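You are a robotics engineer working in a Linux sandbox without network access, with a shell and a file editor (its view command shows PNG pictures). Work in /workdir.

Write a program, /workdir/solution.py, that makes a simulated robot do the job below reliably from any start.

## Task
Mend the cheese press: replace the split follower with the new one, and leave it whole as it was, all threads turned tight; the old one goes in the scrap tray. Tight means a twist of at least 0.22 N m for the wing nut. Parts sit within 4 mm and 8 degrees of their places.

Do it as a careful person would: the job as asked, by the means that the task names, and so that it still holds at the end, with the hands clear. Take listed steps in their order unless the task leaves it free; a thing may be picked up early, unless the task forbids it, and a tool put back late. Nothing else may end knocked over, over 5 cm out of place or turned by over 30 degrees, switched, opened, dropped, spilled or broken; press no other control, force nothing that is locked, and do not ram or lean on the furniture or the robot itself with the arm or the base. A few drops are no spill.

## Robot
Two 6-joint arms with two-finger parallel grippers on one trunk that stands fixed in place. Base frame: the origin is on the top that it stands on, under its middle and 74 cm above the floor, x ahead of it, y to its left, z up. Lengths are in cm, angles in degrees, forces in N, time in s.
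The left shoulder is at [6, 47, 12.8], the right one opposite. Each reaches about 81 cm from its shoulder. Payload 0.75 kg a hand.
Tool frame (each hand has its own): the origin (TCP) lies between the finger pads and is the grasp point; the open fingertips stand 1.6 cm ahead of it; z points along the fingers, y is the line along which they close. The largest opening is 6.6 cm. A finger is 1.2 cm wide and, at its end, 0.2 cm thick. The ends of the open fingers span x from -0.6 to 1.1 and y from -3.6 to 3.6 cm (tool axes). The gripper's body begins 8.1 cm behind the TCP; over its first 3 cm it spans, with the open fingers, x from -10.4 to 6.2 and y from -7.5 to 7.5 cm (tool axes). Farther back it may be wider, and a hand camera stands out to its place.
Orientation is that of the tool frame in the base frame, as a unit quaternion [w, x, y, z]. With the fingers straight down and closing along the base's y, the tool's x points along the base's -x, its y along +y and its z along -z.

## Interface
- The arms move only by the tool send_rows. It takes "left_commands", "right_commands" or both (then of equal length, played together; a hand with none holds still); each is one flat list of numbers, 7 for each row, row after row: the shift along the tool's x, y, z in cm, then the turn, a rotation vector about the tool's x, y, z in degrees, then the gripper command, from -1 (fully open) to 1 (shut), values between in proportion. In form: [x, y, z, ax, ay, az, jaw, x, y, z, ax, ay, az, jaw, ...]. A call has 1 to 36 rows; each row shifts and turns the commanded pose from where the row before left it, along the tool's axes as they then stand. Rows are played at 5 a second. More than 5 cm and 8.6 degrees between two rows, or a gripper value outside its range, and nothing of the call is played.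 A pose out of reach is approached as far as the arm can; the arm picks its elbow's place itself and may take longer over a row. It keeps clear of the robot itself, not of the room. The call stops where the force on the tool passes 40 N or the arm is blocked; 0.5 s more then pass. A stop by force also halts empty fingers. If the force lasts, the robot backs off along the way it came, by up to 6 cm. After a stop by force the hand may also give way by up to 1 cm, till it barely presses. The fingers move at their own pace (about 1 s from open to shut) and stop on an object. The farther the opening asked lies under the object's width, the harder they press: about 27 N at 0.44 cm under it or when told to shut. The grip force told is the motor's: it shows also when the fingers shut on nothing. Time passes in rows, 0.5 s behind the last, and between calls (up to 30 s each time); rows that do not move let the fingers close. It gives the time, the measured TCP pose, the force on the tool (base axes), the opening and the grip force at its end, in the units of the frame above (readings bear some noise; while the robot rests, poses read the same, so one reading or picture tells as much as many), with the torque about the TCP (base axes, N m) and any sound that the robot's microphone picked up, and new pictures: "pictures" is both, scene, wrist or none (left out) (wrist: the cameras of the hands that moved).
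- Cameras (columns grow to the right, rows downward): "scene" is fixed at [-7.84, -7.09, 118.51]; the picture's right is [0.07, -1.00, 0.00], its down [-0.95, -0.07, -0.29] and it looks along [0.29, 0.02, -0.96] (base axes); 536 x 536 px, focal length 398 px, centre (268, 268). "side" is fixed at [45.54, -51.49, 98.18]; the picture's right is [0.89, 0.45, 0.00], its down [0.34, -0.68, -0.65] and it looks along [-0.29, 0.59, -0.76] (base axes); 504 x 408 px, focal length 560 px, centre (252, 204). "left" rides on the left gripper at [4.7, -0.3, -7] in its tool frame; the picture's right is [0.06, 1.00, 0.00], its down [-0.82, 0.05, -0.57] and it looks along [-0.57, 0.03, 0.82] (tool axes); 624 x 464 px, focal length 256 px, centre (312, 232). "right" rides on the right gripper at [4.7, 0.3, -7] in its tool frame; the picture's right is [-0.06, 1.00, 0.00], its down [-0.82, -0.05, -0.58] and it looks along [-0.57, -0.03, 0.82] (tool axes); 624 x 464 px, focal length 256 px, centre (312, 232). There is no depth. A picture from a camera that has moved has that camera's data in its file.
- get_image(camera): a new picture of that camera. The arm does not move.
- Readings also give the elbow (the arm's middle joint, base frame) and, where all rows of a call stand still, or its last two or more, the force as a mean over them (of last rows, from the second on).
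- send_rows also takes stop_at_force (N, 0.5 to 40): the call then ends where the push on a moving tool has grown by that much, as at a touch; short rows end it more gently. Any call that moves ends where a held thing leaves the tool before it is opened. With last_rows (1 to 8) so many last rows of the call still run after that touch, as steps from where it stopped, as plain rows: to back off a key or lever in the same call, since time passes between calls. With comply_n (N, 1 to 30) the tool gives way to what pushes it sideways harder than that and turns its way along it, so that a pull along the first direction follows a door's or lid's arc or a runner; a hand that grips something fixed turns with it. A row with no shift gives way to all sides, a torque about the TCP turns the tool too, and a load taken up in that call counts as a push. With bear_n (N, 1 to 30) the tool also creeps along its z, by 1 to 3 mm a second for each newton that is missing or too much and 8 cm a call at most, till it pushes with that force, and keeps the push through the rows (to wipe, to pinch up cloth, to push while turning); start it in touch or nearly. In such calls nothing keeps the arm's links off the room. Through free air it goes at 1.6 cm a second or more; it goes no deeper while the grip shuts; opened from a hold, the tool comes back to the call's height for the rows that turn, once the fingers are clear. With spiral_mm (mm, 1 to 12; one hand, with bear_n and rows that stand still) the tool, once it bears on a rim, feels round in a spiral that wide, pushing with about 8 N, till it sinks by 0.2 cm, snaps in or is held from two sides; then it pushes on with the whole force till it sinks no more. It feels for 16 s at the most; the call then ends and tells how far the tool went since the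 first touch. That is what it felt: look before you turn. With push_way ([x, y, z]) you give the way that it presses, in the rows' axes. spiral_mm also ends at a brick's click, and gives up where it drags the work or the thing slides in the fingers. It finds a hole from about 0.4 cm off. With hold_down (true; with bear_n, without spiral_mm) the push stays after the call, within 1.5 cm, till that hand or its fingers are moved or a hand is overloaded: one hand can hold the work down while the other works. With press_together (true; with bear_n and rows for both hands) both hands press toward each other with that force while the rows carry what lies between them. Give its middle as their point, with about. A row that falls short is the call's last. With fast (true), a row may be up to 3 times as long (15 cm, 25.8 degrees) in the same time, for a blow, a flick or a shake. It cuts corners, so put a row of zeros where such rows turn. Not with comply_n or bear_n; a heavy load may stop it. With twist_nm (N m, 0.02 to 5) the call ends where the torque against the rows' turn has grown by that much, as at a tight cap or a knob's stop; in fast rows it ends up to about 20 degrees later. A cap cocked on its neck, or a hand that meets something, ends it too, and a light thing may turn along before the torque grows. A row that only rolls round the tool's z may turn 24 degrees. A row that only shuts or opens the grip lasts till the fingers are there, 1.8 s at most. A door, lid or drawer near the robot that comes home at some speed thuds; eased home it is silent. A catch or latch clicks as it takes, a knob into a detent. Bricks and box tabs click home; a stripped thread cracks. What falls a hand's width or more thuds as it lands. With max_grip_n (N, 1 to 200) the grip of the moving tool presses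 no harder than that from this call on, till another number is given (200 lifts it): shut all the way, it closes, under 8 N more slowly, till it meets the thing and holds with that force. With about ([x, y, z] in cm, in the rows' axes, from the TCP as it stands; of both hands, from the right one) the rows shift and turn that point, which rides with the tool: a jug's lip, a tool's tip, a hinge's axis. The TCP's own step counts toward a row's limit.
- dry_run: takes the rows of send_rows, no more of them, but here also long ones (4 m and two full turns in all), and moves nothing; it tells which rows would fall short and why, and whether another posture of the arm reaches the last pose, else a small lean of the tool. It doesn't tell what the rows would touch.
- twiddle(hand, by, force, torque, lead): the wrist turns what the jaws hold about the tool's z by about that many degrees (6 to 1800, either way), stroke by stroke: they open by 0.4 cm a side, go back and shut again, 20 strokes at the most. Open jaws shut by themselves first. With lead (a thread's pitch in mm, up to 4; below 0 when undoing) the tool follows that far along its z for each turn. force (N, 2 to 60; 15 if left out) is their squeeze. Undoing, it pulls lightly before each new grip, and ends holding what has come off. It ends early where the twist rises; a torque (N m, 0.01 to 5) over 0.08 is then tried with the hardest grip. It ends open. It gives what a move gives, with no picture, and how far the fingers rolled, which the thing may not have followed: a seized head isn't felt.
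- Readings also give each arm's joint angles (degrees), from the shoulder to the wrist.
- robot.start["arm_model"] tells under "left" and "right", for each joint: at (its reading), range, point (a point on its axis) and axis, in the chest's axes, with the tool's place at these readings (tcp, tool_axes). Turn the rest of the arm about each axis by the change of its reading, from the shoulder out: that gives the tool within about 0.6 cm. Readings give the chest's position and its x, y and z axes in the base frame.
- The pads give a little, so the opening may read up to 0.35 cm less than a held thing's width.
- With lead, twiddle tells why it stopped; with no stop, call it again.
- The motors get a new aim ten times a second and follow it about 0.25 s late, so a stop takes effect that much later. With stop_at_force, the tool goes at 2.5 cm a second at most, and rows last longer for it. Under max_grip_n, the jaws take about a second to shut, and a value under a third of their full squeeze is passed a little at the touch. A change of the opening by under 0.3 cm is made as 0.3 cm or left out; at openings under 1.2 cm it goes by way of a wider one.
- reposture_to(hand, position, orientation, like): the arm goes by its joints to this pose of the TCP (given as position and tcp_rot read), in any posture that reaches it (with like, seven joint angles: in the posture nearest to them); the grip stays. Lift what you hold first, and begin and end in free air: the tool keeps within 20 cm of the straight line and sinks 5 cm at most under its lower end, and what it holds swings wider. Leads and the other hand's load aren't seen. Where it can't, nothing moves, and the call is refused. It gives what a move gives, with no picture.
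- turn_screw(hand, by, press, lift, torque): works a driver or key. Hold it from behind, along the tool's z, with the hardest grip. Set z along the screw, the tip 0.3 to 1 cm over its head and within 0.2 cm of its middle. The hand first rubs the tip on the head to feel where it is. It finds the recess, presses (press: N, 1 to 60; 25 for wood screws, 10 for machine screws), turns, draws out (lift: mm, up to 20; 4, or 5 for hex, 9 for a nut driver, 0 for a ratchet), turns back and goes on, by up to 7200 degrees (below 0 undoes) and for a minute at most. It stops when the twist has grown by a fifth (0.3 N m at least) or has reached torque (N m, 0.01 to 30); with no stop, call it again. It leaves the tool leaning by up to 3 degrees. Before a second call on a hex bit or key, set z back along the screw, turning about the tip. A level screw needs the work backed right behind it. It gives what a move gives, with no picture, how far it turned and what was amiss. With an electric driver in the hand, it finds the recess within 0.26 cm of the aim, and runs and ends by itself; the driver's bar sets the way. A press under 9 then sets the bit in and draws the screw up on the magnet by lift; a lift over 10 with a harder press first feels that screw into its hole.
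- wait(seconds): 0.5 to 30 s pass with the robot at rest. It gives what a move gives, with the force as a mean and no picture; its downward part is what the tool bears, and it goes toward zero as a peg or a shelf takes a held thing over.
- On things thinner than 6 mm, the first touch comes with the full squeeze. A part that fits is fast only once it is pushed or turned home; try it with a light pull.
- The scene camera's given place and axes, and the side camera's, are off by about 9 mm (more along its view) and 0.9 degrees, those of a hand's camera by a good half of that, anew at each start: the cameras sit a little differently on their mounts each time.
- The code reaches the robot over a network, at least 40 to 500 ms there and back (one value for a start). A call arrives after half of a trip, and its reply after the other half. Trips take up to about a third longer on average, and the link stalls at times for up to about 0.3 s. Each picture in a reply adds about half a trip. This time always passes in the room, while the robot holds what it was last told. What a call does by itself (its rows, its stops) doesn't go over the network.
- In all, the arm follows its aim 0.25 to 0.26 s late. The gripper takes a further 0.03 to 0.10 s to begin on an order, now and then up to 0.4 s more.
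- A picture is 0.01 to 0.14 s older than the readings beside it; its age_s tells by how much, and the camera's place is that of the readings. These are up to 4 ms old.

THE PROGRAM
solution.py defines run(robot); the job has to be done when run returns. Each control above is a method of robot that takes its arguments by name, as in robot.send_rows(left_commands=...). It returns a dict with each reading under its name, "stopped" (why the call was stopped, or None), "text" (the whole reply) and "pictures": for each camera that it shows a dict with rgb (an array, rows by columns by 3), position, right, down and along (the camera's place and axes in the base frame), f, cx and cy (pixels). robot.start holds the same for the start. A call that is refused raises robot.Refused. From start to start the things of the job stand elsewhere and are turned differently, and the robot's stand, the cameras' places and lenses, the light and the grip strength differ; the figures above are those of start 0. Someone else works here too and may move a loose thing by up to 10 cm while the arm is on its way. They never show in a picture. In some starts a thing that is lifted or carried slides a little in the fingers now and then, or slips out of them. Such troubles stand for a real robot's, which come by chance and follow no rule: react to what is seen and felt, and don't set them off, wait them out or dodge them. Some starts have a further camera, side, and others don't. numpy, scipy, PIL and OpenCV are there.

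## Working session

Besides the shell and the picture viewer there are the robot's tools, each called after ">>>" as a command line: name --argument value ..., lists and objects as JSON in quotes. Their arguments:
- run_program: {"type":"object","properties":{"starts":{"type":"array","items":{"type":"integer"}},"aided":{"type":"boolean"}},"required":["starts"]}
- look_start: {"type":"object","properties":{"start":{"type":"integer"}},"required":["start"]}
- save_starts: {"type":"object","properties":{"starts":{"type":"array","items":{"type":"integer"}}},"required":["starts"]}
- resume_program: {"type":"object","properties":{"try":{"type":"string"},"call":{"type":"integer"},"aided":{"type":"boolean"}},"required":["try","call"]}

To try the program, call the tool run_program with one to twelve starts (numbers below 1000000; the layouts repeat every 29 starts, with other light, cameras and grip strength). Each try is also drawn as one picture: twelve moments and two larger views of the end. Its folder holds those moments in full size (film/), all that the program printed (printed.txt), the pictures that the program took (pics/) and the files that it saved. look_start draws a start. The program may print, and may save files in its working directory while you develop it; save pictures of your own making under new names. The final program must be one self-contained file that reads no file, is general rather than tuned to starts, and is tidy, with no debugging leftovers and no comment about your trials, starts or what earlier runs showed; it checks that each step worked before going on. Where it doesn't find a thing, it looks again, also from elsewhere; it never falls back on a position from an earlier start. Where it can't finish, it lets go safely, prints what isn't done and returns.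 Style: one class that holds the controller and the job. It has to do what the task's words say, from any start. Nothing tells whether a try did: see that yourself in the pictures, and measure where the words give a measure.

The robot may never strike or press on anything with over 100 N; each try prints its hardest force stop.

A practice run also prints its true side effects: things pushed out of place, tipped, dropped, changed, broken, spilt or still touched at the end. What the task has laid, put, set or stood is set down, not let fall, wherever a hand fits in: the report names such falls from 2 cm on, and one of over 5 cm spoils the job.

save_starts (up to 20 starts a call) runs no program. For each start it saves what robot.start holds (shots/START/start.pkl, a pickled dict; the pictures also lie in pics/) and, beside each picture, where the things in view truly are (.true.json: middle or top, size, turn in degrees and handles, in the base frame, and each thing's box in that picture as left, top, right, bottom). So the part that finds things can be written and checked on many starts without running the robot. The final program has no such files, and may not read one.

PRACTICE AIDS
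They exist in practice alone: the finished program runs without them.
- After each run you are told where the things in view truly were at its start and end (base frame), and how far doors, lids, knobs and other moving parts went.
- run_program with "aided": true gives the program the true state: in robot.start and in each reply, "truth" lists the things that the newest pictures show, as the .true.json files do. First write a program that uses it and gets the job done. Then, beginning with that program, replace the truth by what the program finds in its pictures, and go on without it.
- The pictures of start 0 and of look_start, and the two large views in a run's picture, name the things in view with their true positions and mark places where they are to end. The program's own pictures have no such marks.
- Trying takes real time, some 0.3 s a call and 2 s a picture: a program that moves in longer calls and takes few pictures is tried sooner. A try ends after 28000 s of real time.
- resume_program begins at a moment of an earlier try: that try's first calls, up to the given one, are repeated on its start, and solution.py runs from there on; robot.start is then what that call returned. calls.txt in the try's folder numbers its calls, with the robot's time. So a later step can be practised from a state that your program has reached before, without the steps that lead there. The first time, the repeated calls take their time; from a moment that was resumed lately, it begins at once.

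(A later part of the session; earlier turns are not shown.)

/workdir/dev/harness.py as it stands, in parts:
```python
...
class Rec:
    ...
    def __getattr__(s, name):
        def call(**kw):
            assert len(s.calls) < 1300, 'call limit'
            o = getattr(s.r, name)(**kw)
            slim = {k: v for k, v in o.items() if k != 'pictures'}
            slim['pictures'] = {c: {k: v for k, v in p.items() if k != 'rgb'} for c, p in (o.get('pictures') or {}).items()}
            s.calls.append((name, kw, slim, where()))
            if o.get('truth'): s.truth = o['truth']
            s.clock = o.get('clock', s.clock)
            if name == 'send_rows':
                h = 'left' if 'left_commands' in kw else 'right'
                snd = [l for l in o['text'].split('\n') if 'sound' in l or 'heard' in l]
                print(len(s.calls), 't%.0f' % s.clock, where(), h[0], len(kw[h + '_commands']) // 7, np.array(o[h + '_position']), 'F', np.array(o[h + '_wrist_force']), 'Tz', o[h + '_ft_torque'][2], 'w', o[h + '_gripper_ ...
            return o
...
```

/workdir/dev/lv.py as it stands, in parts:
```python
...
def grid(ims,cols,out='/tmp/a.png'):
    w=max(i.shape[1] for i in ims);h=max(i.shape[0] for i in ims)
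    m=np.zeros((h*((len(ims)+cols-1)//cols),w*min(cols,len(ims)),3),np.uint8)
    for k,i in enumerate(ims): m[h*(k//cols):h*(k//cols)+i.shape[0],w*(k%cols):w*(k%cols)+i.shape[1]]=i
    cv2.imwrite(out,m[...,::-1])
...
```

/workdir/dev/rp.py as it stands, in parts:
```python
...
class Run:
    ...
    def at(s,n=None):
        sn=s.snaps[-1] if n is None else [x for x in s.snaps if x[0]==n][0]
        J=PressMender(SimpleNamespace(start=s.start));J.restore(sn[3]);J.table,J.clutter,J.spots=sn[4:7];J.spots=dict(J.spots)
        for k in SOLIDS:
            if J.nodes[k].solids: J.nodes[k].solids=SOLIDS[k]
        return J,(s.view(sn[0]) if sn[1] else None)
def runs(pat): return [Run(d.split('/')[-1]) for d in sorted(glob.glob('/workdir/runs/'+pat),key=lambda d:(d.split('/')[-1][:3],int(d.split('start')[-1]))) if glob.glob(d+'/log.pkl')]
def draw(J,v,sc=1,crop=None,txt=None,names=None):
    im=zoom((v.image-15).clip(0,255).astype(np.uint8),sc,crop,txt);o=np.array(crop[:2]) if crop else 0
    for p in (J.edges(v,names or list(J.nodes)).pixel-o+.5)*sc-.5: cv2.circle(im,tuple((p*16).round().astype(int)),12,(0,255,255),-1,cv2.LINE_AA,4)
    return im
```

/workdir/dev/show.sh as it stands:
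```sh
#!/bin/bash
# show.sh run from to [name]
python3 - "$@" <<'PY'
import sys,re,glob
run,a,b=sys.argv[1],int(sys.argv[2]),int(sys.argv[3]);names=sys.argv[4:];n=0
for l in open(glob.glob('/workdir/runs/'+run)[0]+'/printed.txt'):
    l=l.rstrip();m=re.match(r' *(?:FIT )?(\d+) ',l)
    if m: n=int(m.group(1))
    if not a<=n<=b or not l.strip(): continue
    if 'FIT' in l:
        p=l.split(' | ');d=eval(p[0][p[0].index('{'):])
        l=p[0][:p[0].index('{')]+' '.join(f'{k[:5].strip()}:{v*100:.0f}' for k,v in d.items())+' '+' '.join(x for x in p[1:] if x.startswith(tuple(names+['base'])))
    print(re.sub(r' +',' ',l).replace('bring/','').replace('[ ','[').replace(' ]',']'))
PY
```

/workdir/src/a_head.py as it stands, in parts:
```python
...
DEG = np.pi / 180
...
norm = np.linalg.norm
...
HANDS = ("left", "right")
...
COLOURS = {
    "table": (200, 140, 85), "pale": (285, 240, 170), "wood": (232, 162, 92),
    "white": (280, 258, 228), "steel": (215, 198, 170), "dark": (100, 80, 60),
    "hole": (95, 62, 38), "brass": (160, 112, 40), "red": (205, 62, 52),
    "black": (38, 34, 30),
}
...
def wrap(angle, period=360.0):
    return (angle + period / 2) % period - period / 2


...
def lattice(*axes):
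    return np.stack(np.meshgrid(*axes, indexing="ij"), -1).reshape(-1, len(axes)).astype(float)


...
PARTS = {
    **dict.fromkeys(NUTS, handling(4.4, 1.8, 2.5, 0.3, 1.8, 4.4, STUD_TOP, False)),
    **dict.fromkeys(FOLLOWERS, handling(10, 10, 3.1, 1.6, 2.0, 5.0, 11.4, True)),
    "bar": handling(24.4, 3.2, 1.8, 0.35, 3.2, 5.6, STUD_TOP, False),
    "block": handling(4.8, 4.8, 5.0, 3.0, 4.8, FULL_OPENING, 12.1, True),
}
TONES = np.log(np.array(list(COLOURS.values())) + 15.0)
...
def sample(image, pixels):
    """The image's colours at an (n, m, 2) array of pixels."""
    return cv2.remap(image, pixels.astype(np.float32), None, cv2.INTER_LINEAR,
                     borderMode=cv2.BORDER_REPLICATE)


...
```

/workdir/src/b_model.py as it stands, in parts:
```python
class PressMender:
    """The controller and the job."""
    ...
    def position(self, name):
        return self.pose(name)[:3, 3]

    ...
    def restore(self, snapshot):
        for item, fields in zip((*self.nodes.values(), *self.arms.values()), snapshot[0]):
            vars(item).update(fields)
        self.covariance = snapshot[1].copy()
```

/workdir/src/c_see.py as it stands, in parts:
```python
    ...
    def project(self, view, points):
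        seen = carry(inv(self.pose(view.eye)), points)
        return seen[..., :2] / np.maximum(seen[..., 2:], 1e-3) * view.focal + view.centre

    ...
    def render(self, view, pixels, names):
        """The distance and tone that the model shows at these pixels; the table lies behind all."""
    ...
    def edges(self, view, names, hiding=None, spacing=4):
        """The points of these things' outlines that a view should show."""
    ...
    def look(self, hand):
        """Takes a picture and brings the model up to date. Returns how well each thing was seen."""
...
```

```bash
cd /workdir/dev; cat > tl.py <<'E'
from rp import *
# tl.py run from to thing
R=Run(sys.argv[1]);a,b=int(sys.argv[2]),int(sys.argv[3])
import re
for i,(name,kw,o,wh) in enumerate(R.calls[a-1:b],a):
    if name!='send_rows': continue
    h='left' if 'left_commands' in kw else 'right';p=np.array(o[h+'_position']);T=o.get('truth') or []
    rows=np.array(kw[h+'_commands']).reshape(-1,7)
    s=' | '.join('%s %s %.0f t%s'%(t['name'].split()[-1][:3],t['centre'],t['yaw'],t['tilt']) for t in T if any(n in t['name'] for n in sys.argv[4:]) and 'centre' in t)
    snd=[l for l in o['text'].split('\n') if 'sound' in l or 'heard' in l]
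    print(re.sub(' +',' ',' '.join(map(str,(i,'/'.join(w[:5] for w in wh.split('/')[-2:]),h[0],'%.0f'%rows[:,5].sum(),p.round(1),'F',np.round(o[h+'_wrist_force']).astype(int),'T',o[h+'_ft_torque'][2],'w',o[h+'_gripper_width'],'|',s,(o['stopped'] or '')[:90],*snd)))).replace('[ ','[').replace(',',''))
E
python3 tl.py 012_start29 395 520 bar nut | grep 'strok/roll' | cut -c1-200; python3 tl.py 012_start38 201 207 block;  python3 tl.py 012_start50 236 252 split; ./show.sh 012_start50 238 252 split | grep FIT
```

```text
398 strok/roll l 179 [19.4 26.2 19.1] F [2 -2 1] T 0.03 w 1.56 | bar [110.1 20.6 -73.1] 9 t180 | nut [28.2 14.4 1.2] 92 t0 | nut [19.5 26.1 18.3] -123 t0 
402 strok/roll l 179 [19.4 26.2 19.1] F [-1 1 0] T 0.14 w 1.62 | bar [110.1 20.6 -73.1] 9 t180 | nut [28.2 14.4 1.2] 92 t0 | nut [19.5 26.1 18.2] 117 t0 stopped in row 20 (left hand): the torque grew 
403 strok/roll l 62 [19.4 26.2 19.1] F [-1 0 0] T 0.2 w 1.63 | bar [110.1 20.6 -73.1] 9 t180 | nut [28.2 14.4 1.2] 92 t0 | nut [19.5 26.1 18.2] 117 t0 stopped in row 4 (left hand): the torque grew by 
444 strok/roll l 67 [1.9 16.8 19.5] F [0 -1 0] T 0.07 w 1.68 | bar [110.1 20.6 -73.1] 9 t180 | nut [2.0 16.5 19.0] 24 t0 | nut [19.5 26.1 18.2] 117 t0 
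448 strok/roll l 180 [1.8 16.8 19.4] F [-1 3 0] T 0.07 w 1.68 | bar [110.1 20.6 -73.1] 9 t180 | nut [1.9 16.6 18.9] -156 t0 | nut [19.5 26.1 18.2] 117 t0 
452 strok/roll l 180 [1.8 16.8 19.4] F [-1 2 0] T 0.1 w 1.68 | bar [110.1 20.6 -73.1] 9 t180 | nut [1.9 16.6 18.8] 25 t0 | nut [19.5 26.1 18.2] 117 t0 
456 strok/roll l 180 [1.8 16.8 19.4] F [0 -1 0] T 0.06 w 1.68 | bar [110.1 20.6 -73.1] 9 t180 | nut [1.9 16.6 18.8] -154 t0 | nut [19.5 26.1 18.2] 117 t0 
460 strok/roll l 180 [1.8 16.8 19.4] F [0 -2 0] T 0.04 w 1.68 | bar [110.1 20.6 -73.1] 9 t180 | nut [1.9 16.6 18.7] 28 t0 | nut [19.5 26.1 18.2] 117 t0 
464 strok/roll l 180 [1.8 16.8 19.4] F [-1 2 0] T 0.04 w 1.68 | bar [110.1 20.6 -73.1] 9 t180 | nut [1.9 16.6 18.6] -151 t0 | nut [19.5 26.1 18.2] 117 t0 
469 strok/roll l 180 [1.8 16.8 19.4] F [0 -7 5] T 0.05 w 1.68 | bar [110.1 20.6 -73.1] 9 t180 | nut [1.9 16.6 18.6] 30 t0 | nut [19.5 26.1 18.2] 117 t0 
473 strok/roll l 179 [1.8 16.8 19.3] F [0 -2 1] T 0.04 w 1.67 | bar [110.1 20.6 -73.1] 9 t180 | nut [1.9 16.6 18.5] -146 t0 | nut [19.5 26.1 18.2] 117 t0 
477 strok/roll l 180 [1.9 16.8 19.3] F [0 -2 1] T 0.04 w 1.56 | bar [110.1 20.6 -73.1] 9 t180 | nut [1.9 16.6 18.5] 44 t0 | nut [19.5 26.1 18.2] 117 t0 
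481 strok/roll l 180 [1.7 16.8 19.3] F [-1 -2 1] T 0.04 w 1.56 | bar [110.1 20.6 -73.1] 9 t180 | nut [1.9 16.6 18.4] -134 t0 | nut [19.5 26.1 18.2] 117 t0 
486 strok/roll l 180 [1.8 16.9 19.1] F [0 2 0] T 0.03 w 1.56 | bar [110.1 20.6 -73.1] 9 t180 | nut [1.9 16.6 18.3] 47 t0 | nut [19.5 26.1 18.2] 117 t0 
490 strok/roll l 180 [1.7 16.8 19.1] F [-3 -4 0] T 0.0 w 1.56 | bar [110.1 20.6 -73.1] 9 t180 | nut [1.8 16.6 18.3] -133 t0 | nut [19.5 26.1 18.2] 117 t0 
494 strok/roll l 179 [1.8 16.9 19.1] F [-1 -2 1] T 0.17 w 1.56 | bar [110.1 20.6 -73.1] 9 t180 | nut [1.8 16.6 18.2] 49 t0 | nut [19.5 26.1 18.2] 117 t0 
500 strok/roll l 180 [1.7 16.8 19. ] F [-2 -6 5] T 0.08 w 1.62 | bar [110.1 20.6 -73.1] 9 t180 | nut [1.8 16.6 18.2] 28 t0 | nut [19.5 26.1 18.2] 117 t0 stopped in row 5 (left hand): the torque grew b
501 strok/roll l 106 [1.7 16.8 19. ] F [0 -5 4] T 0.09 w 1.63 | bar [110.1 20.6 -73.1] 9 t180 | nut [1.8 16.6 18.2] 28 t0 | nut [19.5 26.1 18.2] 117 t0 stopped in row 3 (left hand): the torque grew by
515 strok/roll l 84 [19.3 26.2 18.9] F [-1 0 0] T 0.12 w 1.63 | bar [110.1 20.6 -73.1] 9 t180 | nut [1.8 16.6 18.2] 28 t0 | nut [19.5 26.1 18.2] 117 t0 stopped in row 6 (left hand): the torque grew by
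516 strok/roll l 61 [19.3 26.2 18.9] F [-1 2 -2] T 0.15 w 1.63 | bar [110.1 20.6 -73.1] 9 t180 | nut [1.8 16.6 18.2] 28 t0 | nut [19.5 26.1 18.2] 117 t0 stopped in row 4 (left hand): the torque grew b
201 reach/trave l -59 [17.3 10.4 21.5] F [-3 8 -6] T -0.02 w 6.6 | blo [16.5 10.5 12.7] 89 t0 
203 take/move l -0 [17.1 10.5 17.5] F [0 1 0] T 0.03 w 6.6 | blo [16.5 10.5 12.7] 89 t0 
205 settl/move l 0 [17.1 10.4 14.7] F [0 0 -2] T -0.02 w 6.6 | blo [16.5 10.5 12.7] 89 t0 
206 take/grip l 0 [17.1 10.4 14.6] F [1 -3 0] T -0.02 w 4.64 | blo [16.5 10.5 12.7] 89 t0 
207 rise/move l 0 [17.2 10.3 17.8] F [2 -4 2] T 0.0 w 0.0 | blo [16.4 10.5 12.7] 87 t0 stopped in row 9 (left hand): the held thing left the tool; the commanded pose is now the 
236 put/grip l 0 [23.8 4.6 3.3] F [0 -1 -1] T 0.01 w 5.04 | fol [24.3 5.9 1.6] 149 t0 
237 rise/move l 0 [23.8 4.5 6.5] F [3 -6 -1] T 0.02 w 5.04 | fol [24.3 5.9 1.6] 149 t0 
239 take/grip r 0 [29.8 -46.5 30.2] F [0 0 -1] T -0.04 w 5.0 | fol [24.3 5.9 1.6] 149 t0 
240 rest/trave l -75 [30.5 47. 31.6] F [2 1 0] T -0.04 w 5.04 | fol [24.3 5.9 1.6] 149 t0 
241 reach/trave r -15 [23.8 5.5 8.1] F [1 3 3] T -0.04 w 5.0 | fol [24.3 5.9 1.6] 149 t0 
243 take/move r 1 [23.8 5. 3.1] F [5 17 0] T 0.0 w 5.0 | fol [24.3 5.9 1.6] 149 t0 
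245 settl/move r 0 [23.9 5. 2.8] F [-6 -15 3] T -0.02 w 5.0 | fol [24.3 5.9 1.6] 149 t0 
246 settl/move r -0 [23.9 5. 2.7] F [-4 -11 8] T 0.0 w 5.05 | fol [24.3 5.9 1.6] 149 t0 
247 settl/move r -0 [23.9 5.1 2.8] F [-7 -20 8] T -0.06 w 5.06 | fol [24.3 5.9 1.6] 149 t0 
248 settl/move r -0 [23.9 5.1 2.8] F [-5 -11 15] T -0.01 w 5.08 | fol [24.3 5.9 1.6] 149 t0 
249 settl/move r -0 [23.9 5.1 2.7] F [-8 -19 17] T -0.02 w 5.08 | fol [24.3 5.9 1.6] 149 t0 
250 settl/move r -0 [23.9 5.2 2.7] F [-7 -18 21] T -0.07 w 5.11 | fol [24.3 5.9 1.6] 149 t0 
251 settl/move r -0 [23.9 5.2 2.7] F [0 3 28] T -0.09 w 5.13 | fol [24.4 6.0 1.6] 149 t0 
252 settl/move r -0 [23.9 5.2 2.7] F [3 8 3] T 0.02 w 5.03 | fol [24.4 6.0 1.6] 149 t0 stopped in row 3 (right hand): the force on the tool passed its limit at 43 N (the reading
 FIT 238 put/look base:0 block:56 left:99 new f:77 split:23 base [-0.56 -0.2 -0.05] y0.4 split follower [-0.41 0.11 -0.07]
 FIT 242 take/look base:69 new f:6 right:97 split:12 base [-0.82 -0.18 -0.05] y0.0 split follower [-0.71 -0.13 -0.07]
 FIT 244 take/look new f:5 right:99 split:13 split follower [-0.72 -0.18 -0.07]
```

View /workdir/runs/012_start29/film.png

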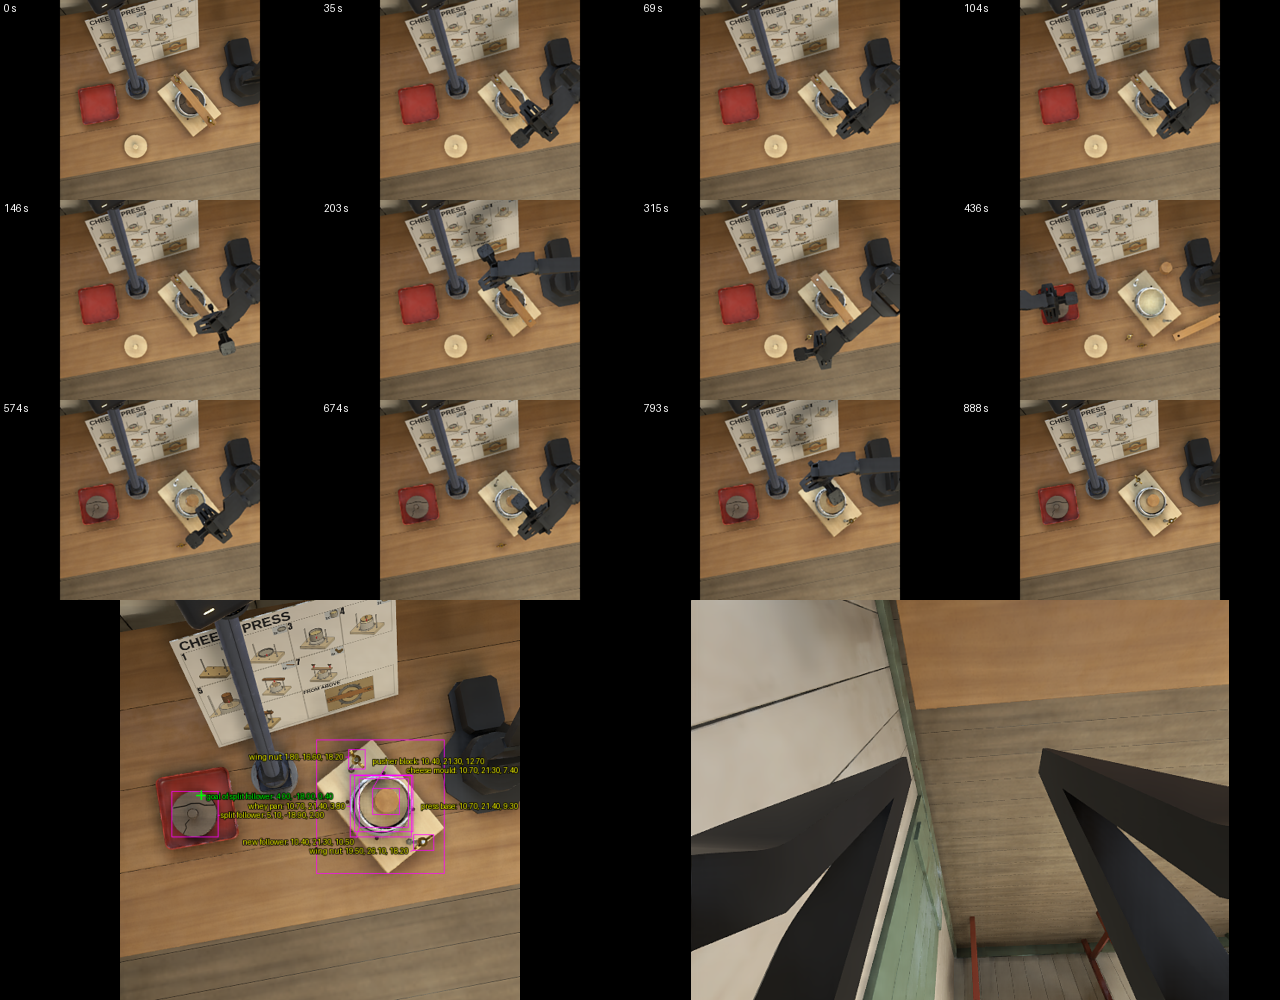

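```bash
cd /workdir/dev; python3 - <<'E'
from rp import *
R=Run('012_start29')
for i,c in enumerate(R.calls,1):
    t=[t for t in c[2].get('truth') or [] if t['name']=='press bar']
    if t and t[0]['centre'][2]<-5: print('bar gone at',i);break
import os;os.system(f'python3 tl.py 012_start29 {i-16} {i} bar')
for R in runs('008*[12][23]')+runs('012*'):
    seq={}
    for i,(name,kw,o,wh) in enumerate(R.calls,1):
        if name!='send_rows' or not ('stroke' in wh or wh=='tighten'): continue
        h='left' if 'left_commands' in kw else 'right';p=np.array(o[h+'_position']);T=o['truth']
        n=min([t for t in T if t['name']=='wing nut'],key=lambda t:norm(t['centre']-p));B=[t for t in T if t['name']=='press base'][0]
        side=np.sign((np.array(n['centre'])-B['centre'])[:2]@[np.cos(B['yaw']*DEG),np.sin(B['yaw']*DEG)])
        if i>300: seq.setdefault(side,[]).append((n['yaw']-B['yaw'],n['centre'][2],*n['foot_top_z']))
    for k,s in seq.items():
        s=np.array(s);a=np.r_[0,np.cumsum(wrap(np.diff(s[:,0])+90)-90)]
        z0=(s[:,1]-1.225+s[:,2]+s[:,3]-2.45)/3-a/360*.125
        print(R.name,k,'yaw0 %.0f end %.0f turns %.2f'%(wrap(s[0,0]),wrap(s[-1,0]),-a.min()/360),'z0',np.array([x.mean() for x in np.array_split(z0[:28],4)]),'zend',s[-1,1:])
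E
```

```text
301 take/grip l 0 [24.6 40.4 1.8] F [2 -1 0] T 0.08 w 3.15 | bar [22.4 49.4 0.9] 104 t0 
302 rise/move l 0 [24.4 40.5 3.5] F [3 0 -5] T 0.09 w 3.15 | bar [22.2 49.5 2.7] 105 t0 
304 reach/trave l 77 [9.6 20.9 21.6] F [-2 4 -2] T 0.03 w 3.15 | bar [17.9 25.1 20.8] 28 t0 
306 settl/move l -0 [10.2 21. 20.6] F [1 -5 2] T -0.07 w 3.15 | bar [18.5 25.3 19.8] 28 t1 
308 settl/move l -0 [10.2 21.1 20.3] F [1 -2 3] T 0.01 w 3.15 | bar [18.5 25.4 19.4] 29 t1 
309 settl/move l 0 [10.2 21.1 20.3] F [-1 1 0] T -0.01 w 3.15 | bar [18.5 25.4 19.4] 29 t1 
310 settl/move l 0 [10.2 21.1 20.3] F [0 4 -5] T 0.03 w 3.15 | bar [18.5 25.4 19.4] 29 t1 
311 settl/move l 0 [10.2 21.1 20.3] F [0 -6 1] T 0.02 w 3.15 | bar [18.4 25.4 19.5] 28 t1 
312 settl/move l -0 [10.2 21. 20.3] F [0 0 -1] T 0.01 w 3.15 | bar [18.4 25.4 19.5] 28 t1 
313 put/move l -0 [10.2 21. 19.6] F [0 -4 2] T -0.01 w 3.15 | bar [18.4 25.3 19.4] 29 t3 
315 put/move l 1 [10.1 21. 17.4] F [-4 6 -4] T -0.04 w 3.15 | bar [18.1 25.0 19.1] 28 t15 stopped in row 9 (left hand): the force on the tool changed by as much as was asked; the c
317 put/grip l 0 [10.1 21. 17.4] F [0 4 -2] T -0.03 w 5.54 | bar [40.6 23.6 -8.7] -32 t58 
bar gone at 317
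008_start13 1.0 yaw0 -74 end 46 turns 4.67 z0 [17.76 17.76 17.76 17.75] zend [18.4 17.2 19.6]
008_start13 -1.0 yaw0 -28 end -14 turns 6.98 z0 [17.74 17.74 17.74 17.73] zend [18.1 16.9 19.3]
008_start22 1.0 yaw0 -77 end 32 turns 4.70 z0 [17.74 17.73 17.74 17.74] zend [18.4 17.1 19.6]
008_start22 -1.0 yaw0 -123 end -34 turns 6.91 z0 [17.74 17.75 17.74 17.74] zend [18.1 16.9 19.3]
012_start29 1.0 yaw0 91 end 89 turns 6.01 z0 [17.74 17.73 17.74 17.73] zend [18.2 17.  19.4]
012_start29 -1.0 yaw0 61 end 0 turns 6.17 z0 [17.76 17.75 17.75 17.75] zend [18.2 17.  19.4]
012_start47 1.0 yaw0 -148 end 99 turns 6.31 z0 [17.74 17.73 17.74 17.74] zend [18.2 17.  19.4]
012_start47 -1.0 yaw0 -150 end -112 turns 5.89 z0 [17.74 17.74 17.74 17.74] zend [18.2 17.  19.5]
012_start48 1.0 yaw0 128 end 18 turns 6.31 z0 [17.73 17.73 17.74 17.73] zend [18.2 16.9 19.4]
012_start48 -1.0 yaw0 151 end -129 turns 5.78 z0 [17.73 17.73 17.74 17.73] zend [18.2 17.  19.5]
```

```bash
cd /workdir/dev; cat > tq.py <<'E'
from rp import *
for R in runs(sys.argv[1]):
    seq={}
    for i,(name,kw,o,wh) in enumerate(R.calls,1):
        if name!='send_rows' or not ('stroke' in wh or 'tighten' in wh): continue
        h='left' if 'left_commands' in kw else 'right';p=np.array(o[h+'_position']);T=o['truth']
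        n=min([t for t in T if t['name']=='wing nut'],key=lambda t:norm(t['centre']-p));B=[t for t in T if t['name']=='press base'][0];bar=[t for t in T if t['name']=='press bar'][0]
        side=np.sign((np.array(n['centre'])-B['centre'])[:2]@[np.cos(B['yaw']*DEG),np.sin(B['yaw']*DEG)])
        rows=np.array(kw[h+'_commands']).reshape(-1,7)
        if i>int(sys.argv[2]): seq.setdefault(side,[]).append((n['yaw']-B['yaw'],i,o[h+'_ft_torque'][2],o[h+'_gripper_width'],bool(o['stopped']),rows[0,6]>0 and abs(rows[:,5].sum())>2,*bar['foot_top_z']))
    for k,s in seq.items():
        s=np.array(s);a=-np.r_[0,np.cumsum(wrap(np.diff(s[:,0])+90)-90)]/360
        print(R.name,k,' '.join('%d:%.2f y%.0f T%.2f w%.2f%s b%.1f,'%(x[1],t,wrap(x[0]),x[2],x[3],'!'*int(x[4]),x[7]-x[6]) for x,t in [(x,t) for x,t in zip(s,a) if t>5.3 and x[5]][:7]))
E
python3 tq.py '008*[12][23]' 300; python3 tq.py '012*' 300
```

```text
008_start13 1.0 
008_start13 -1.0 591:5.71 y78 T0.09 w1.55 b1.8, 597:6.20 y-101 T0.08 w1.55 b2.0, 603:6.70 y80 T0.08 w1.55 b2.1, 612:6.84 y30 T-0.05 w1.57! b2.2, 613:6.84 y29 T0.16 w1.57 b2.2, 614:6.85 y27 T0.22 w1.57 b2.2, 615:6.86 y24 T0.22 w1.57 b2.2,
008_start22 1.0 
008_start22 -1.0 609:5.57 y32 T0.08 w1.56 b1.8, 615:6.07 y-148 T0.11 w1.56 b1.8, 621:6.57 y32 T-0.02 w1.56 b2.1, 628:6.81 y-53 T-0.07 w1.58! b2.1, 629:6.81 y-55 T0.18 w1.58 b2.1, 630:6.81 y-56 T0.22 w1.58 b2.1, 631:6.82 y-59 T0.24 w1.58 b2.1,
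012_start29 1.0 398:5.67 y-152 T0.03 w1.56 b1.8, 402:6.01 y88 T0.14 w1.62! b1.8, 403:6.01 y88 T0.20 w1.63! b1.8, 515:6.01 y89 T0.12 w1.63! b1.8, 516:6.01 y89 T0.15 w1.63! b1.8,
012_start29 -1.0 490:5.62 y-161 T0.00 w1.56 b1.8, 494:6.11 y21 T0.17 w1.56 b1.8, 500:6.17 y0 T0.08 w1.62! b1.8, 501:6.17 y0 T0.09 w1.63! b1.8,
012_start47 1.0 417:5.70 y-40 T0.03 w1.57 b1.8, 421:6.20 y140 T0.04 w1.57 b1.9, 425:6.31 y99 T0.05 w1.57 b2.0, 538:6.31 y99 T0.05 w1.62! b1.8, 539:6.31 y99 T0.10 w1.62! b1.8,
012_start47 -1.0 516:5.73 y-52 T0.24 w1.57 b1.9, 520:5.89 y-111 T-0.05 w1.59! b1.8, 521:5.89 y-112 T0.10 w1.61! b1.8,
012_start48 1.0 403:5.66 y-108 T0.04 w1.56 b1.8, 408:6.16 y72 T0.05 w1.56 b1.9, 412:6.31 y18 T0.09 w1.56 b2.0, 517:6.31 y18 T0.12 w1.60! b1.9, 518:6.31 y18 T0.08 w1.61! b1.9,
012_start48 -1.0 499:5.65 y-83 T0.30 w1.57 b1.9, 503:5.77 y-126 T-0.05 w1.58! b1.9, 504:5.78 y-129 T-0.01 w1.58! b1.9,
```

```bash
cd /workdir/dev; cat > ov.py <<'E'
from rp import *
# ov.py cols run:call ...   overlay of the state before the next picture (i.e. after the fit)
ims=[];cache={}
for a in sys.argv[2:]:
    r,ns=a.split(':');R=Run(r)
    for n in map(int,ns.split(',')):
        J,v=R.at(n);c=v.eye.split()[0];J.picture=lambda h:v
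        sh=J.look(c) if c in HANDS else {}
        ims.append(cv2.resize(draw(J,v,1,None,f'{r} {n} '+' '.join(f'{k[:3]}{x*100:.0f}' for k,x in sorted(sh.items()))),(624,464)))
grid(ims,int(sys.argv[1]))
E
python3 ov.py 2 012_start50:233,238,242,244 012_start29:296,298;  ./show.sh 012_start29 292 304 bar | grep FIT; ./show.sh 012_start50 1 238 split | grep FIT | cut -c1-170 | sed -n '4,9p;36,$p'
```

```text
 FIT 293 put/look base:94 block:38 first:97 left:97 mould:73 new f:53 pan:43 secon:74 split:35 tray:65 base [0.54 0.04 -0.05] y1.4
 FIT 296 take/look bar:62 base:61 block:0 first:76 left:98 mould:0 new f:0 secon:89 tray:0 bar [0.42 0.24 0.01] y0.4 base [0.38 -0.07 -0.05] y1.3
 FIT 298 take/look bar:16 base:60 first:83 left:97 mould:0 pan:0 secon:87 bar [2.65 -8.31 0.01] y0.2 base [0.25 -0.14 -0.05] y1.2
 FIT 303 take/look bar:25 base:49 first:48 left:92 pan:0 secon:95 bar [2.67 -8.3 0.01] y0.5 base [0.23 -0.16 -0.05] y1.1
 FIT 4 survey/find tray:60 
 FIT 4 survey/find new f:95 
 FIT 6 survey/first_look bar:81 base:79 block:77 first:54 left:99 mould:97 new f:82 pan:25 secon:85 split:76 tray:36 base [-0.67 -0.13 -0.05] y0.1 split follower [-0.67 -
 FIT 8 survey/look bar:67 base:85 block:88 first:71 left:96 mould:94 new f:87 pan:24 secon:78 split:80 base [-0.7 -0.09 -0.05] y0.1 split follower [-0.71 -0.06 0.05]
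 FIT 11 survey/first_look bar:78 base:54 block:45 first:65 mould:62 new f:31 pan:54 right:96 secon:59 split:92 tray:74 base [-0.55 -0.25 -0.05] y0.5 split follower [-0.55
 FIT 13 survey/look bar:74 base:52 new f:83 right:97 secon:60 tray:89 base [-0.61 -0.3 -0.05] y0.5
 FIT 208 take/look bar:59 base:79 block:90 first:63 left:95 mould:75 new f:86 pan:29 split:93 tray:70 base [-0.51 -0.33 -0.05] y0.6 split follower [-0.49 -0.3 0.06]
 FIT 210 take/look bar:71 base:77 block:88 first:61 left:96 mould:64 new f:88 pan:12 split:92 tray:73 base [-0.55 -0.33 -0.05] y0.7 split follower [-0.52 -0.29 0.06]
 FIT 215 take/look bar:67 base:73 block:81 first:61 left:95 mould:80 new f:87 pan:9 split:95 base [-0.56 -0.31 -0.05] y0.6 split follower [-0.63 -0.28 0.06]
 FIT 217 put/look base:69 block:36 left:93 new f:90 tray:61 base [-0.6 -0.26 -0.05] y0.4
 FIT 219 put/look base:60 block:38 left:92 new f:78 tray:70 base [-0.6 -0.24 -0.05] y0.4
 FIT 222 put/look base:65 block:52 left:96 new f:77 tray:60 base [-0.56 -0.21 -0.05] y0.4
 FIT 225 take/look bar:66 base:91 block:78 first:50 left:99 mould:82 new f:88 pan:26 split:50 tray:61 base [-0.53 -0.22 -0.05] y0.4 split follower [-0.61 -0.19 0.06]
 FIT 227 take/look bar:75 base:97 block:65 first:50 left:99 mould:65 new f:87 split:48 tray:58 base [-0.56 -0.24 -0.05] y0.4 split follower [-0.63 -0.21 0.07]
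 FIT 231 take/look bar:61 base:96 block:74 first:56 left:69 mould:84 new f:80 pan:29 split:55 tray:80 base [-0.54 -0.23 -0.05] y0.4 split follower [-0.57 -0.22 -0.03] til
 FIT 233 put/look base:0 block:43 left:67 new f:92 split:52 base [-0.56 -0.22 -0.05] y0.4 split follower [-0.29 -0.03 -0.25] tilt 0.2/2
 FIT 235 put/look block:19 left:61 new f:75 split:42 split follower [-0.3 -0.01 -0.24]
 FIT 238 put/look base:0 block:56 left:99 new f:77 split:23 base [-0.56 -0.2 -0.05] y0.4 split follower [-0.41 0.11 -0.07]
```

View /tmp/a.png

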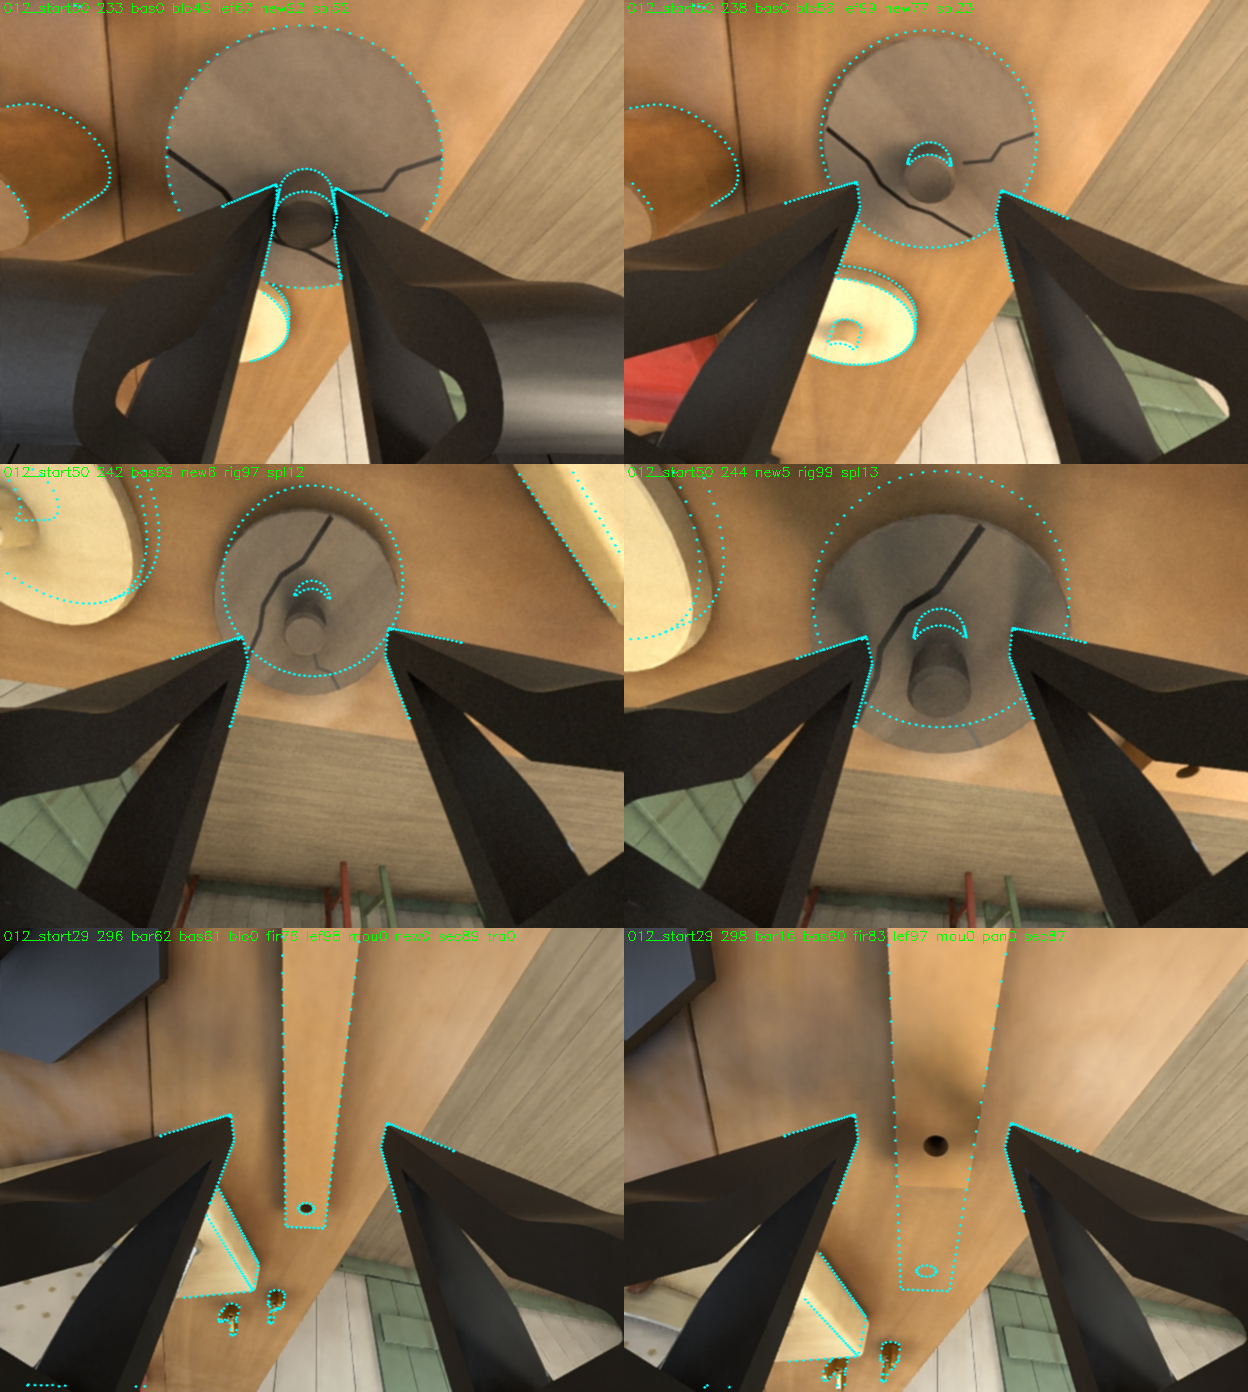

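```bash
cd /workdir/dev; cat > ds.py <<'E'
from rp import *
def cases(pats=('008*[12][23]','012*')):
    """(run, call, part, state) for looks with a part right under the hand"""
    out=[]
    for p in pats:
      for R in runs(p):
        J=PressMender(SimpleNamespace(start=R.start))
        for sn in R.snaps:
            if sn[1] not in HANDS or 'survey' in sn[2] or 'turn_nut' in sn[2] or 'bring' not in sn[2] and 'take' not in sn[2] and 'put' not in sn[2]: continue
            J.restore(sn[3]);ns=[n for n in PARTS if norm((J.position(n)-J.position(sn[1]))[:2])<3]
            if not ns or (R.name=='012_start29' and sn[0]>297) or (R.name=='012_start50' and sn[0]>240): continue
            n=max(ns,key=lambda n:J.position(n)[2]);par=J.nodes[n].parent
            out.append((R,sn[0],n,'held' if par in HANDS else par or 'table'))
    return out
E
python3 - <<'E'
from ds import *
D={}
for R,k,n,st in cases():
    if st!='table': continue
    J,v=R.at(k);e=J.edges(v,[n],[n]);c=J.project(v,J.position(n))
    px=lattice(range(10,614,6),range(10,300,6));d,t=J.render(v,px,[n]);d2,_=J.render(v,px,J.nodes)
    own=np.isfinite(d)&(d<=d2);near=np.isinf(d2)&(norm(px[:,None]-px[own][::3],axis=2).min(1)<25)
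    col=sample(v.tones,px[None])[0];top=own&(t[:,0]>=t[own,0].max()-.01)
    D.setdefault((n.replace('first ','').replace('second ',''),R.name),[]).append(np.r_[np.median(col[top],0)-np.median(col[near],0),np.exp(np.median(col[near],0))-15])
for k in sorted(D): print(k,len(D[k]),np.mean(D[k],0),np.std(D[k],0)[0].round(2))
print({k:(t-TONES[0]).round(2) for k,t in zip(COLOURS,TONES)})
E
```

```text
('bar', '008_start13') 3 [  0.35   0.37   0.3  140.16  95.02  56.01] 0.01
('bar', '008_start22') 3 [  0.26   0.26   0.19 179.88 124.52  70.63] 0.02
('bar', '012_start29') 2 [  0.33   0.34   0.25 140.2  104.15  69.97] 0.0
('bar', '012_start38') 1 [  0.4    0.38   0.26 107.25  72.45  44.38] 0.0
('bar', '012_start47') 3 [ 0.42  0.36  0.27 90.83 66.47 44.07] 0.03
('bar', '012_start48') 3 [  0.35   0.38   0.32 157.56 106.85  64.41] 0.01
('bar', '012_start50') 1 [  0.34   0.36   0.25 152.83 104.85  63.86] 0.0
('block', '008_start13') 3 [  0.17   0.17   0.1  176.5  129.49  83.47] 0.04
('block', '008_start22') 3 [  0.19   0.17   0.06 134.56  90.15  51.34] 0.09
('block', '012_start29') 3 [  0.25   0.25   0.22 141.75 107.48  71.62] 0.02
('block', '012_start47') 3 [  0.08   0.06  -0.   144.06 106.55  71.44] 0.07
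('block', '012_start48') 3 [  0.16   0.14   0.06 169.08 120.96  77.64] 0.04
('block', '012_start50') 1 [  0.19   0.18   0.12 170.83 123.17  77.39] 0.0
('new follower', '008_start13') 2 [  0.36   0.53   0.66 167.58 121.04  75.29] 0.0
('new follower', '008_start22') 2 [  0.27   0.51   0.7  179.88 125.64  70.6 ] 0.01
('new follower', '012_start29') 2 [  0.35   0.51   0.64 153.42 115.81  75.37] 0.0
('new follower', '012_start47') 2 [  0.38   0.54   0.67 136.72  96.79  60.67] 0.02
('new follower', '012_start48') 2 [  0.27   0.43   0.57 183.   133.03  84.23] 0.02
('nut', '008_start13') 6 [  0.02   0.06  -0.26 148.71 108.82  70.62] 0.14
('nut', '008_start22') 6 [ -0.2   -0.22  -0.63 187.2  131.96  76.65] 0.11
('nut', '012_start29') 2 [ -0.36  -0.33  -0.74 138.83 102.9   66.74] 0.02
('nut', '012_start31') 1 [ -0.36  -0.38  -0.74 187.01 132.64  88.87] 0.0
('nut', '012_start33') 1 [ -0.22  -0.18  -0.52 122.3   81.33  50.17] 0.0
('nut', '012_start38') 2 [ -0.26  -0.25  -0.59 151.54 108.18  69.36] 0.1
('nut', '012_start41') 1 [ -0.17  -0.08  -0.34 139.62  91.68  53.52] 0.0
('nut', '012_start46') 1 [ -0.33  -0.34  -0.69 155.21 107.83  63.72] 0.0
('nut', '012_start47') 6 [ -0.12  -0.11  -0.44 126.65  94.47  64.56] 0.14
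('nut', '012_start48') 6 [ -0.16  -0.12  -0.41 169.49 120.01  75.87] 0.24
('nut', '012_start50') 2 [ -0.17  -0.16  -0.5  169.09 123.8   78.28] 0.16
('nut', '012_start55') 1 [ -0.11  -0.04  -0.33 126.91  88.83  56.55] 0.0
('split follower', '008_start13') 3 [ -0.15  -0.04   0.1  143.4  103.64  67.27] 0.02
('split follower', '008_start22') 3 [ -0.11  -0.04   0.1  153.62 112.41  68.54] 0.02
('split follower', '012_start29') 3 [ -0.13  -0.05   0.1  137.74 109.15  77.72] 0.06
('split follower', '012_start47') 3 [ -0.14  -0.02   0.13 106.5   82.2   59.06] 0.02
('split follower', '012_start48') 3 [ -0.13  -0.05   0.05 147.49 111.73  79.64] 0.05
('split follower', '012_start50') 1 [ -0.18  -0.07   0.12 188.98 137.9   86.51] 0.0
{'table': array([0., 0., 0.]), 'pale': array([0.33, 0.5 , 0.62]), 'wood': array([0.14, 0.13, 0.07]), 'white': array([0.32, 0.57, 0.89]), 'steel': array([0.07, 0.32, 0.62]), 'dark': array([-0.63, -0.49, -0.29]), 'hole': array([-0.67, -0.7 , -0.63]), 'brass': array([-0.21, -0.2 , -0.6 ]), 'red': array([ 0.02, -0.7 , -0.4 ]), 'black': array([-1.4 , -1.15, -0.8 ])}
```

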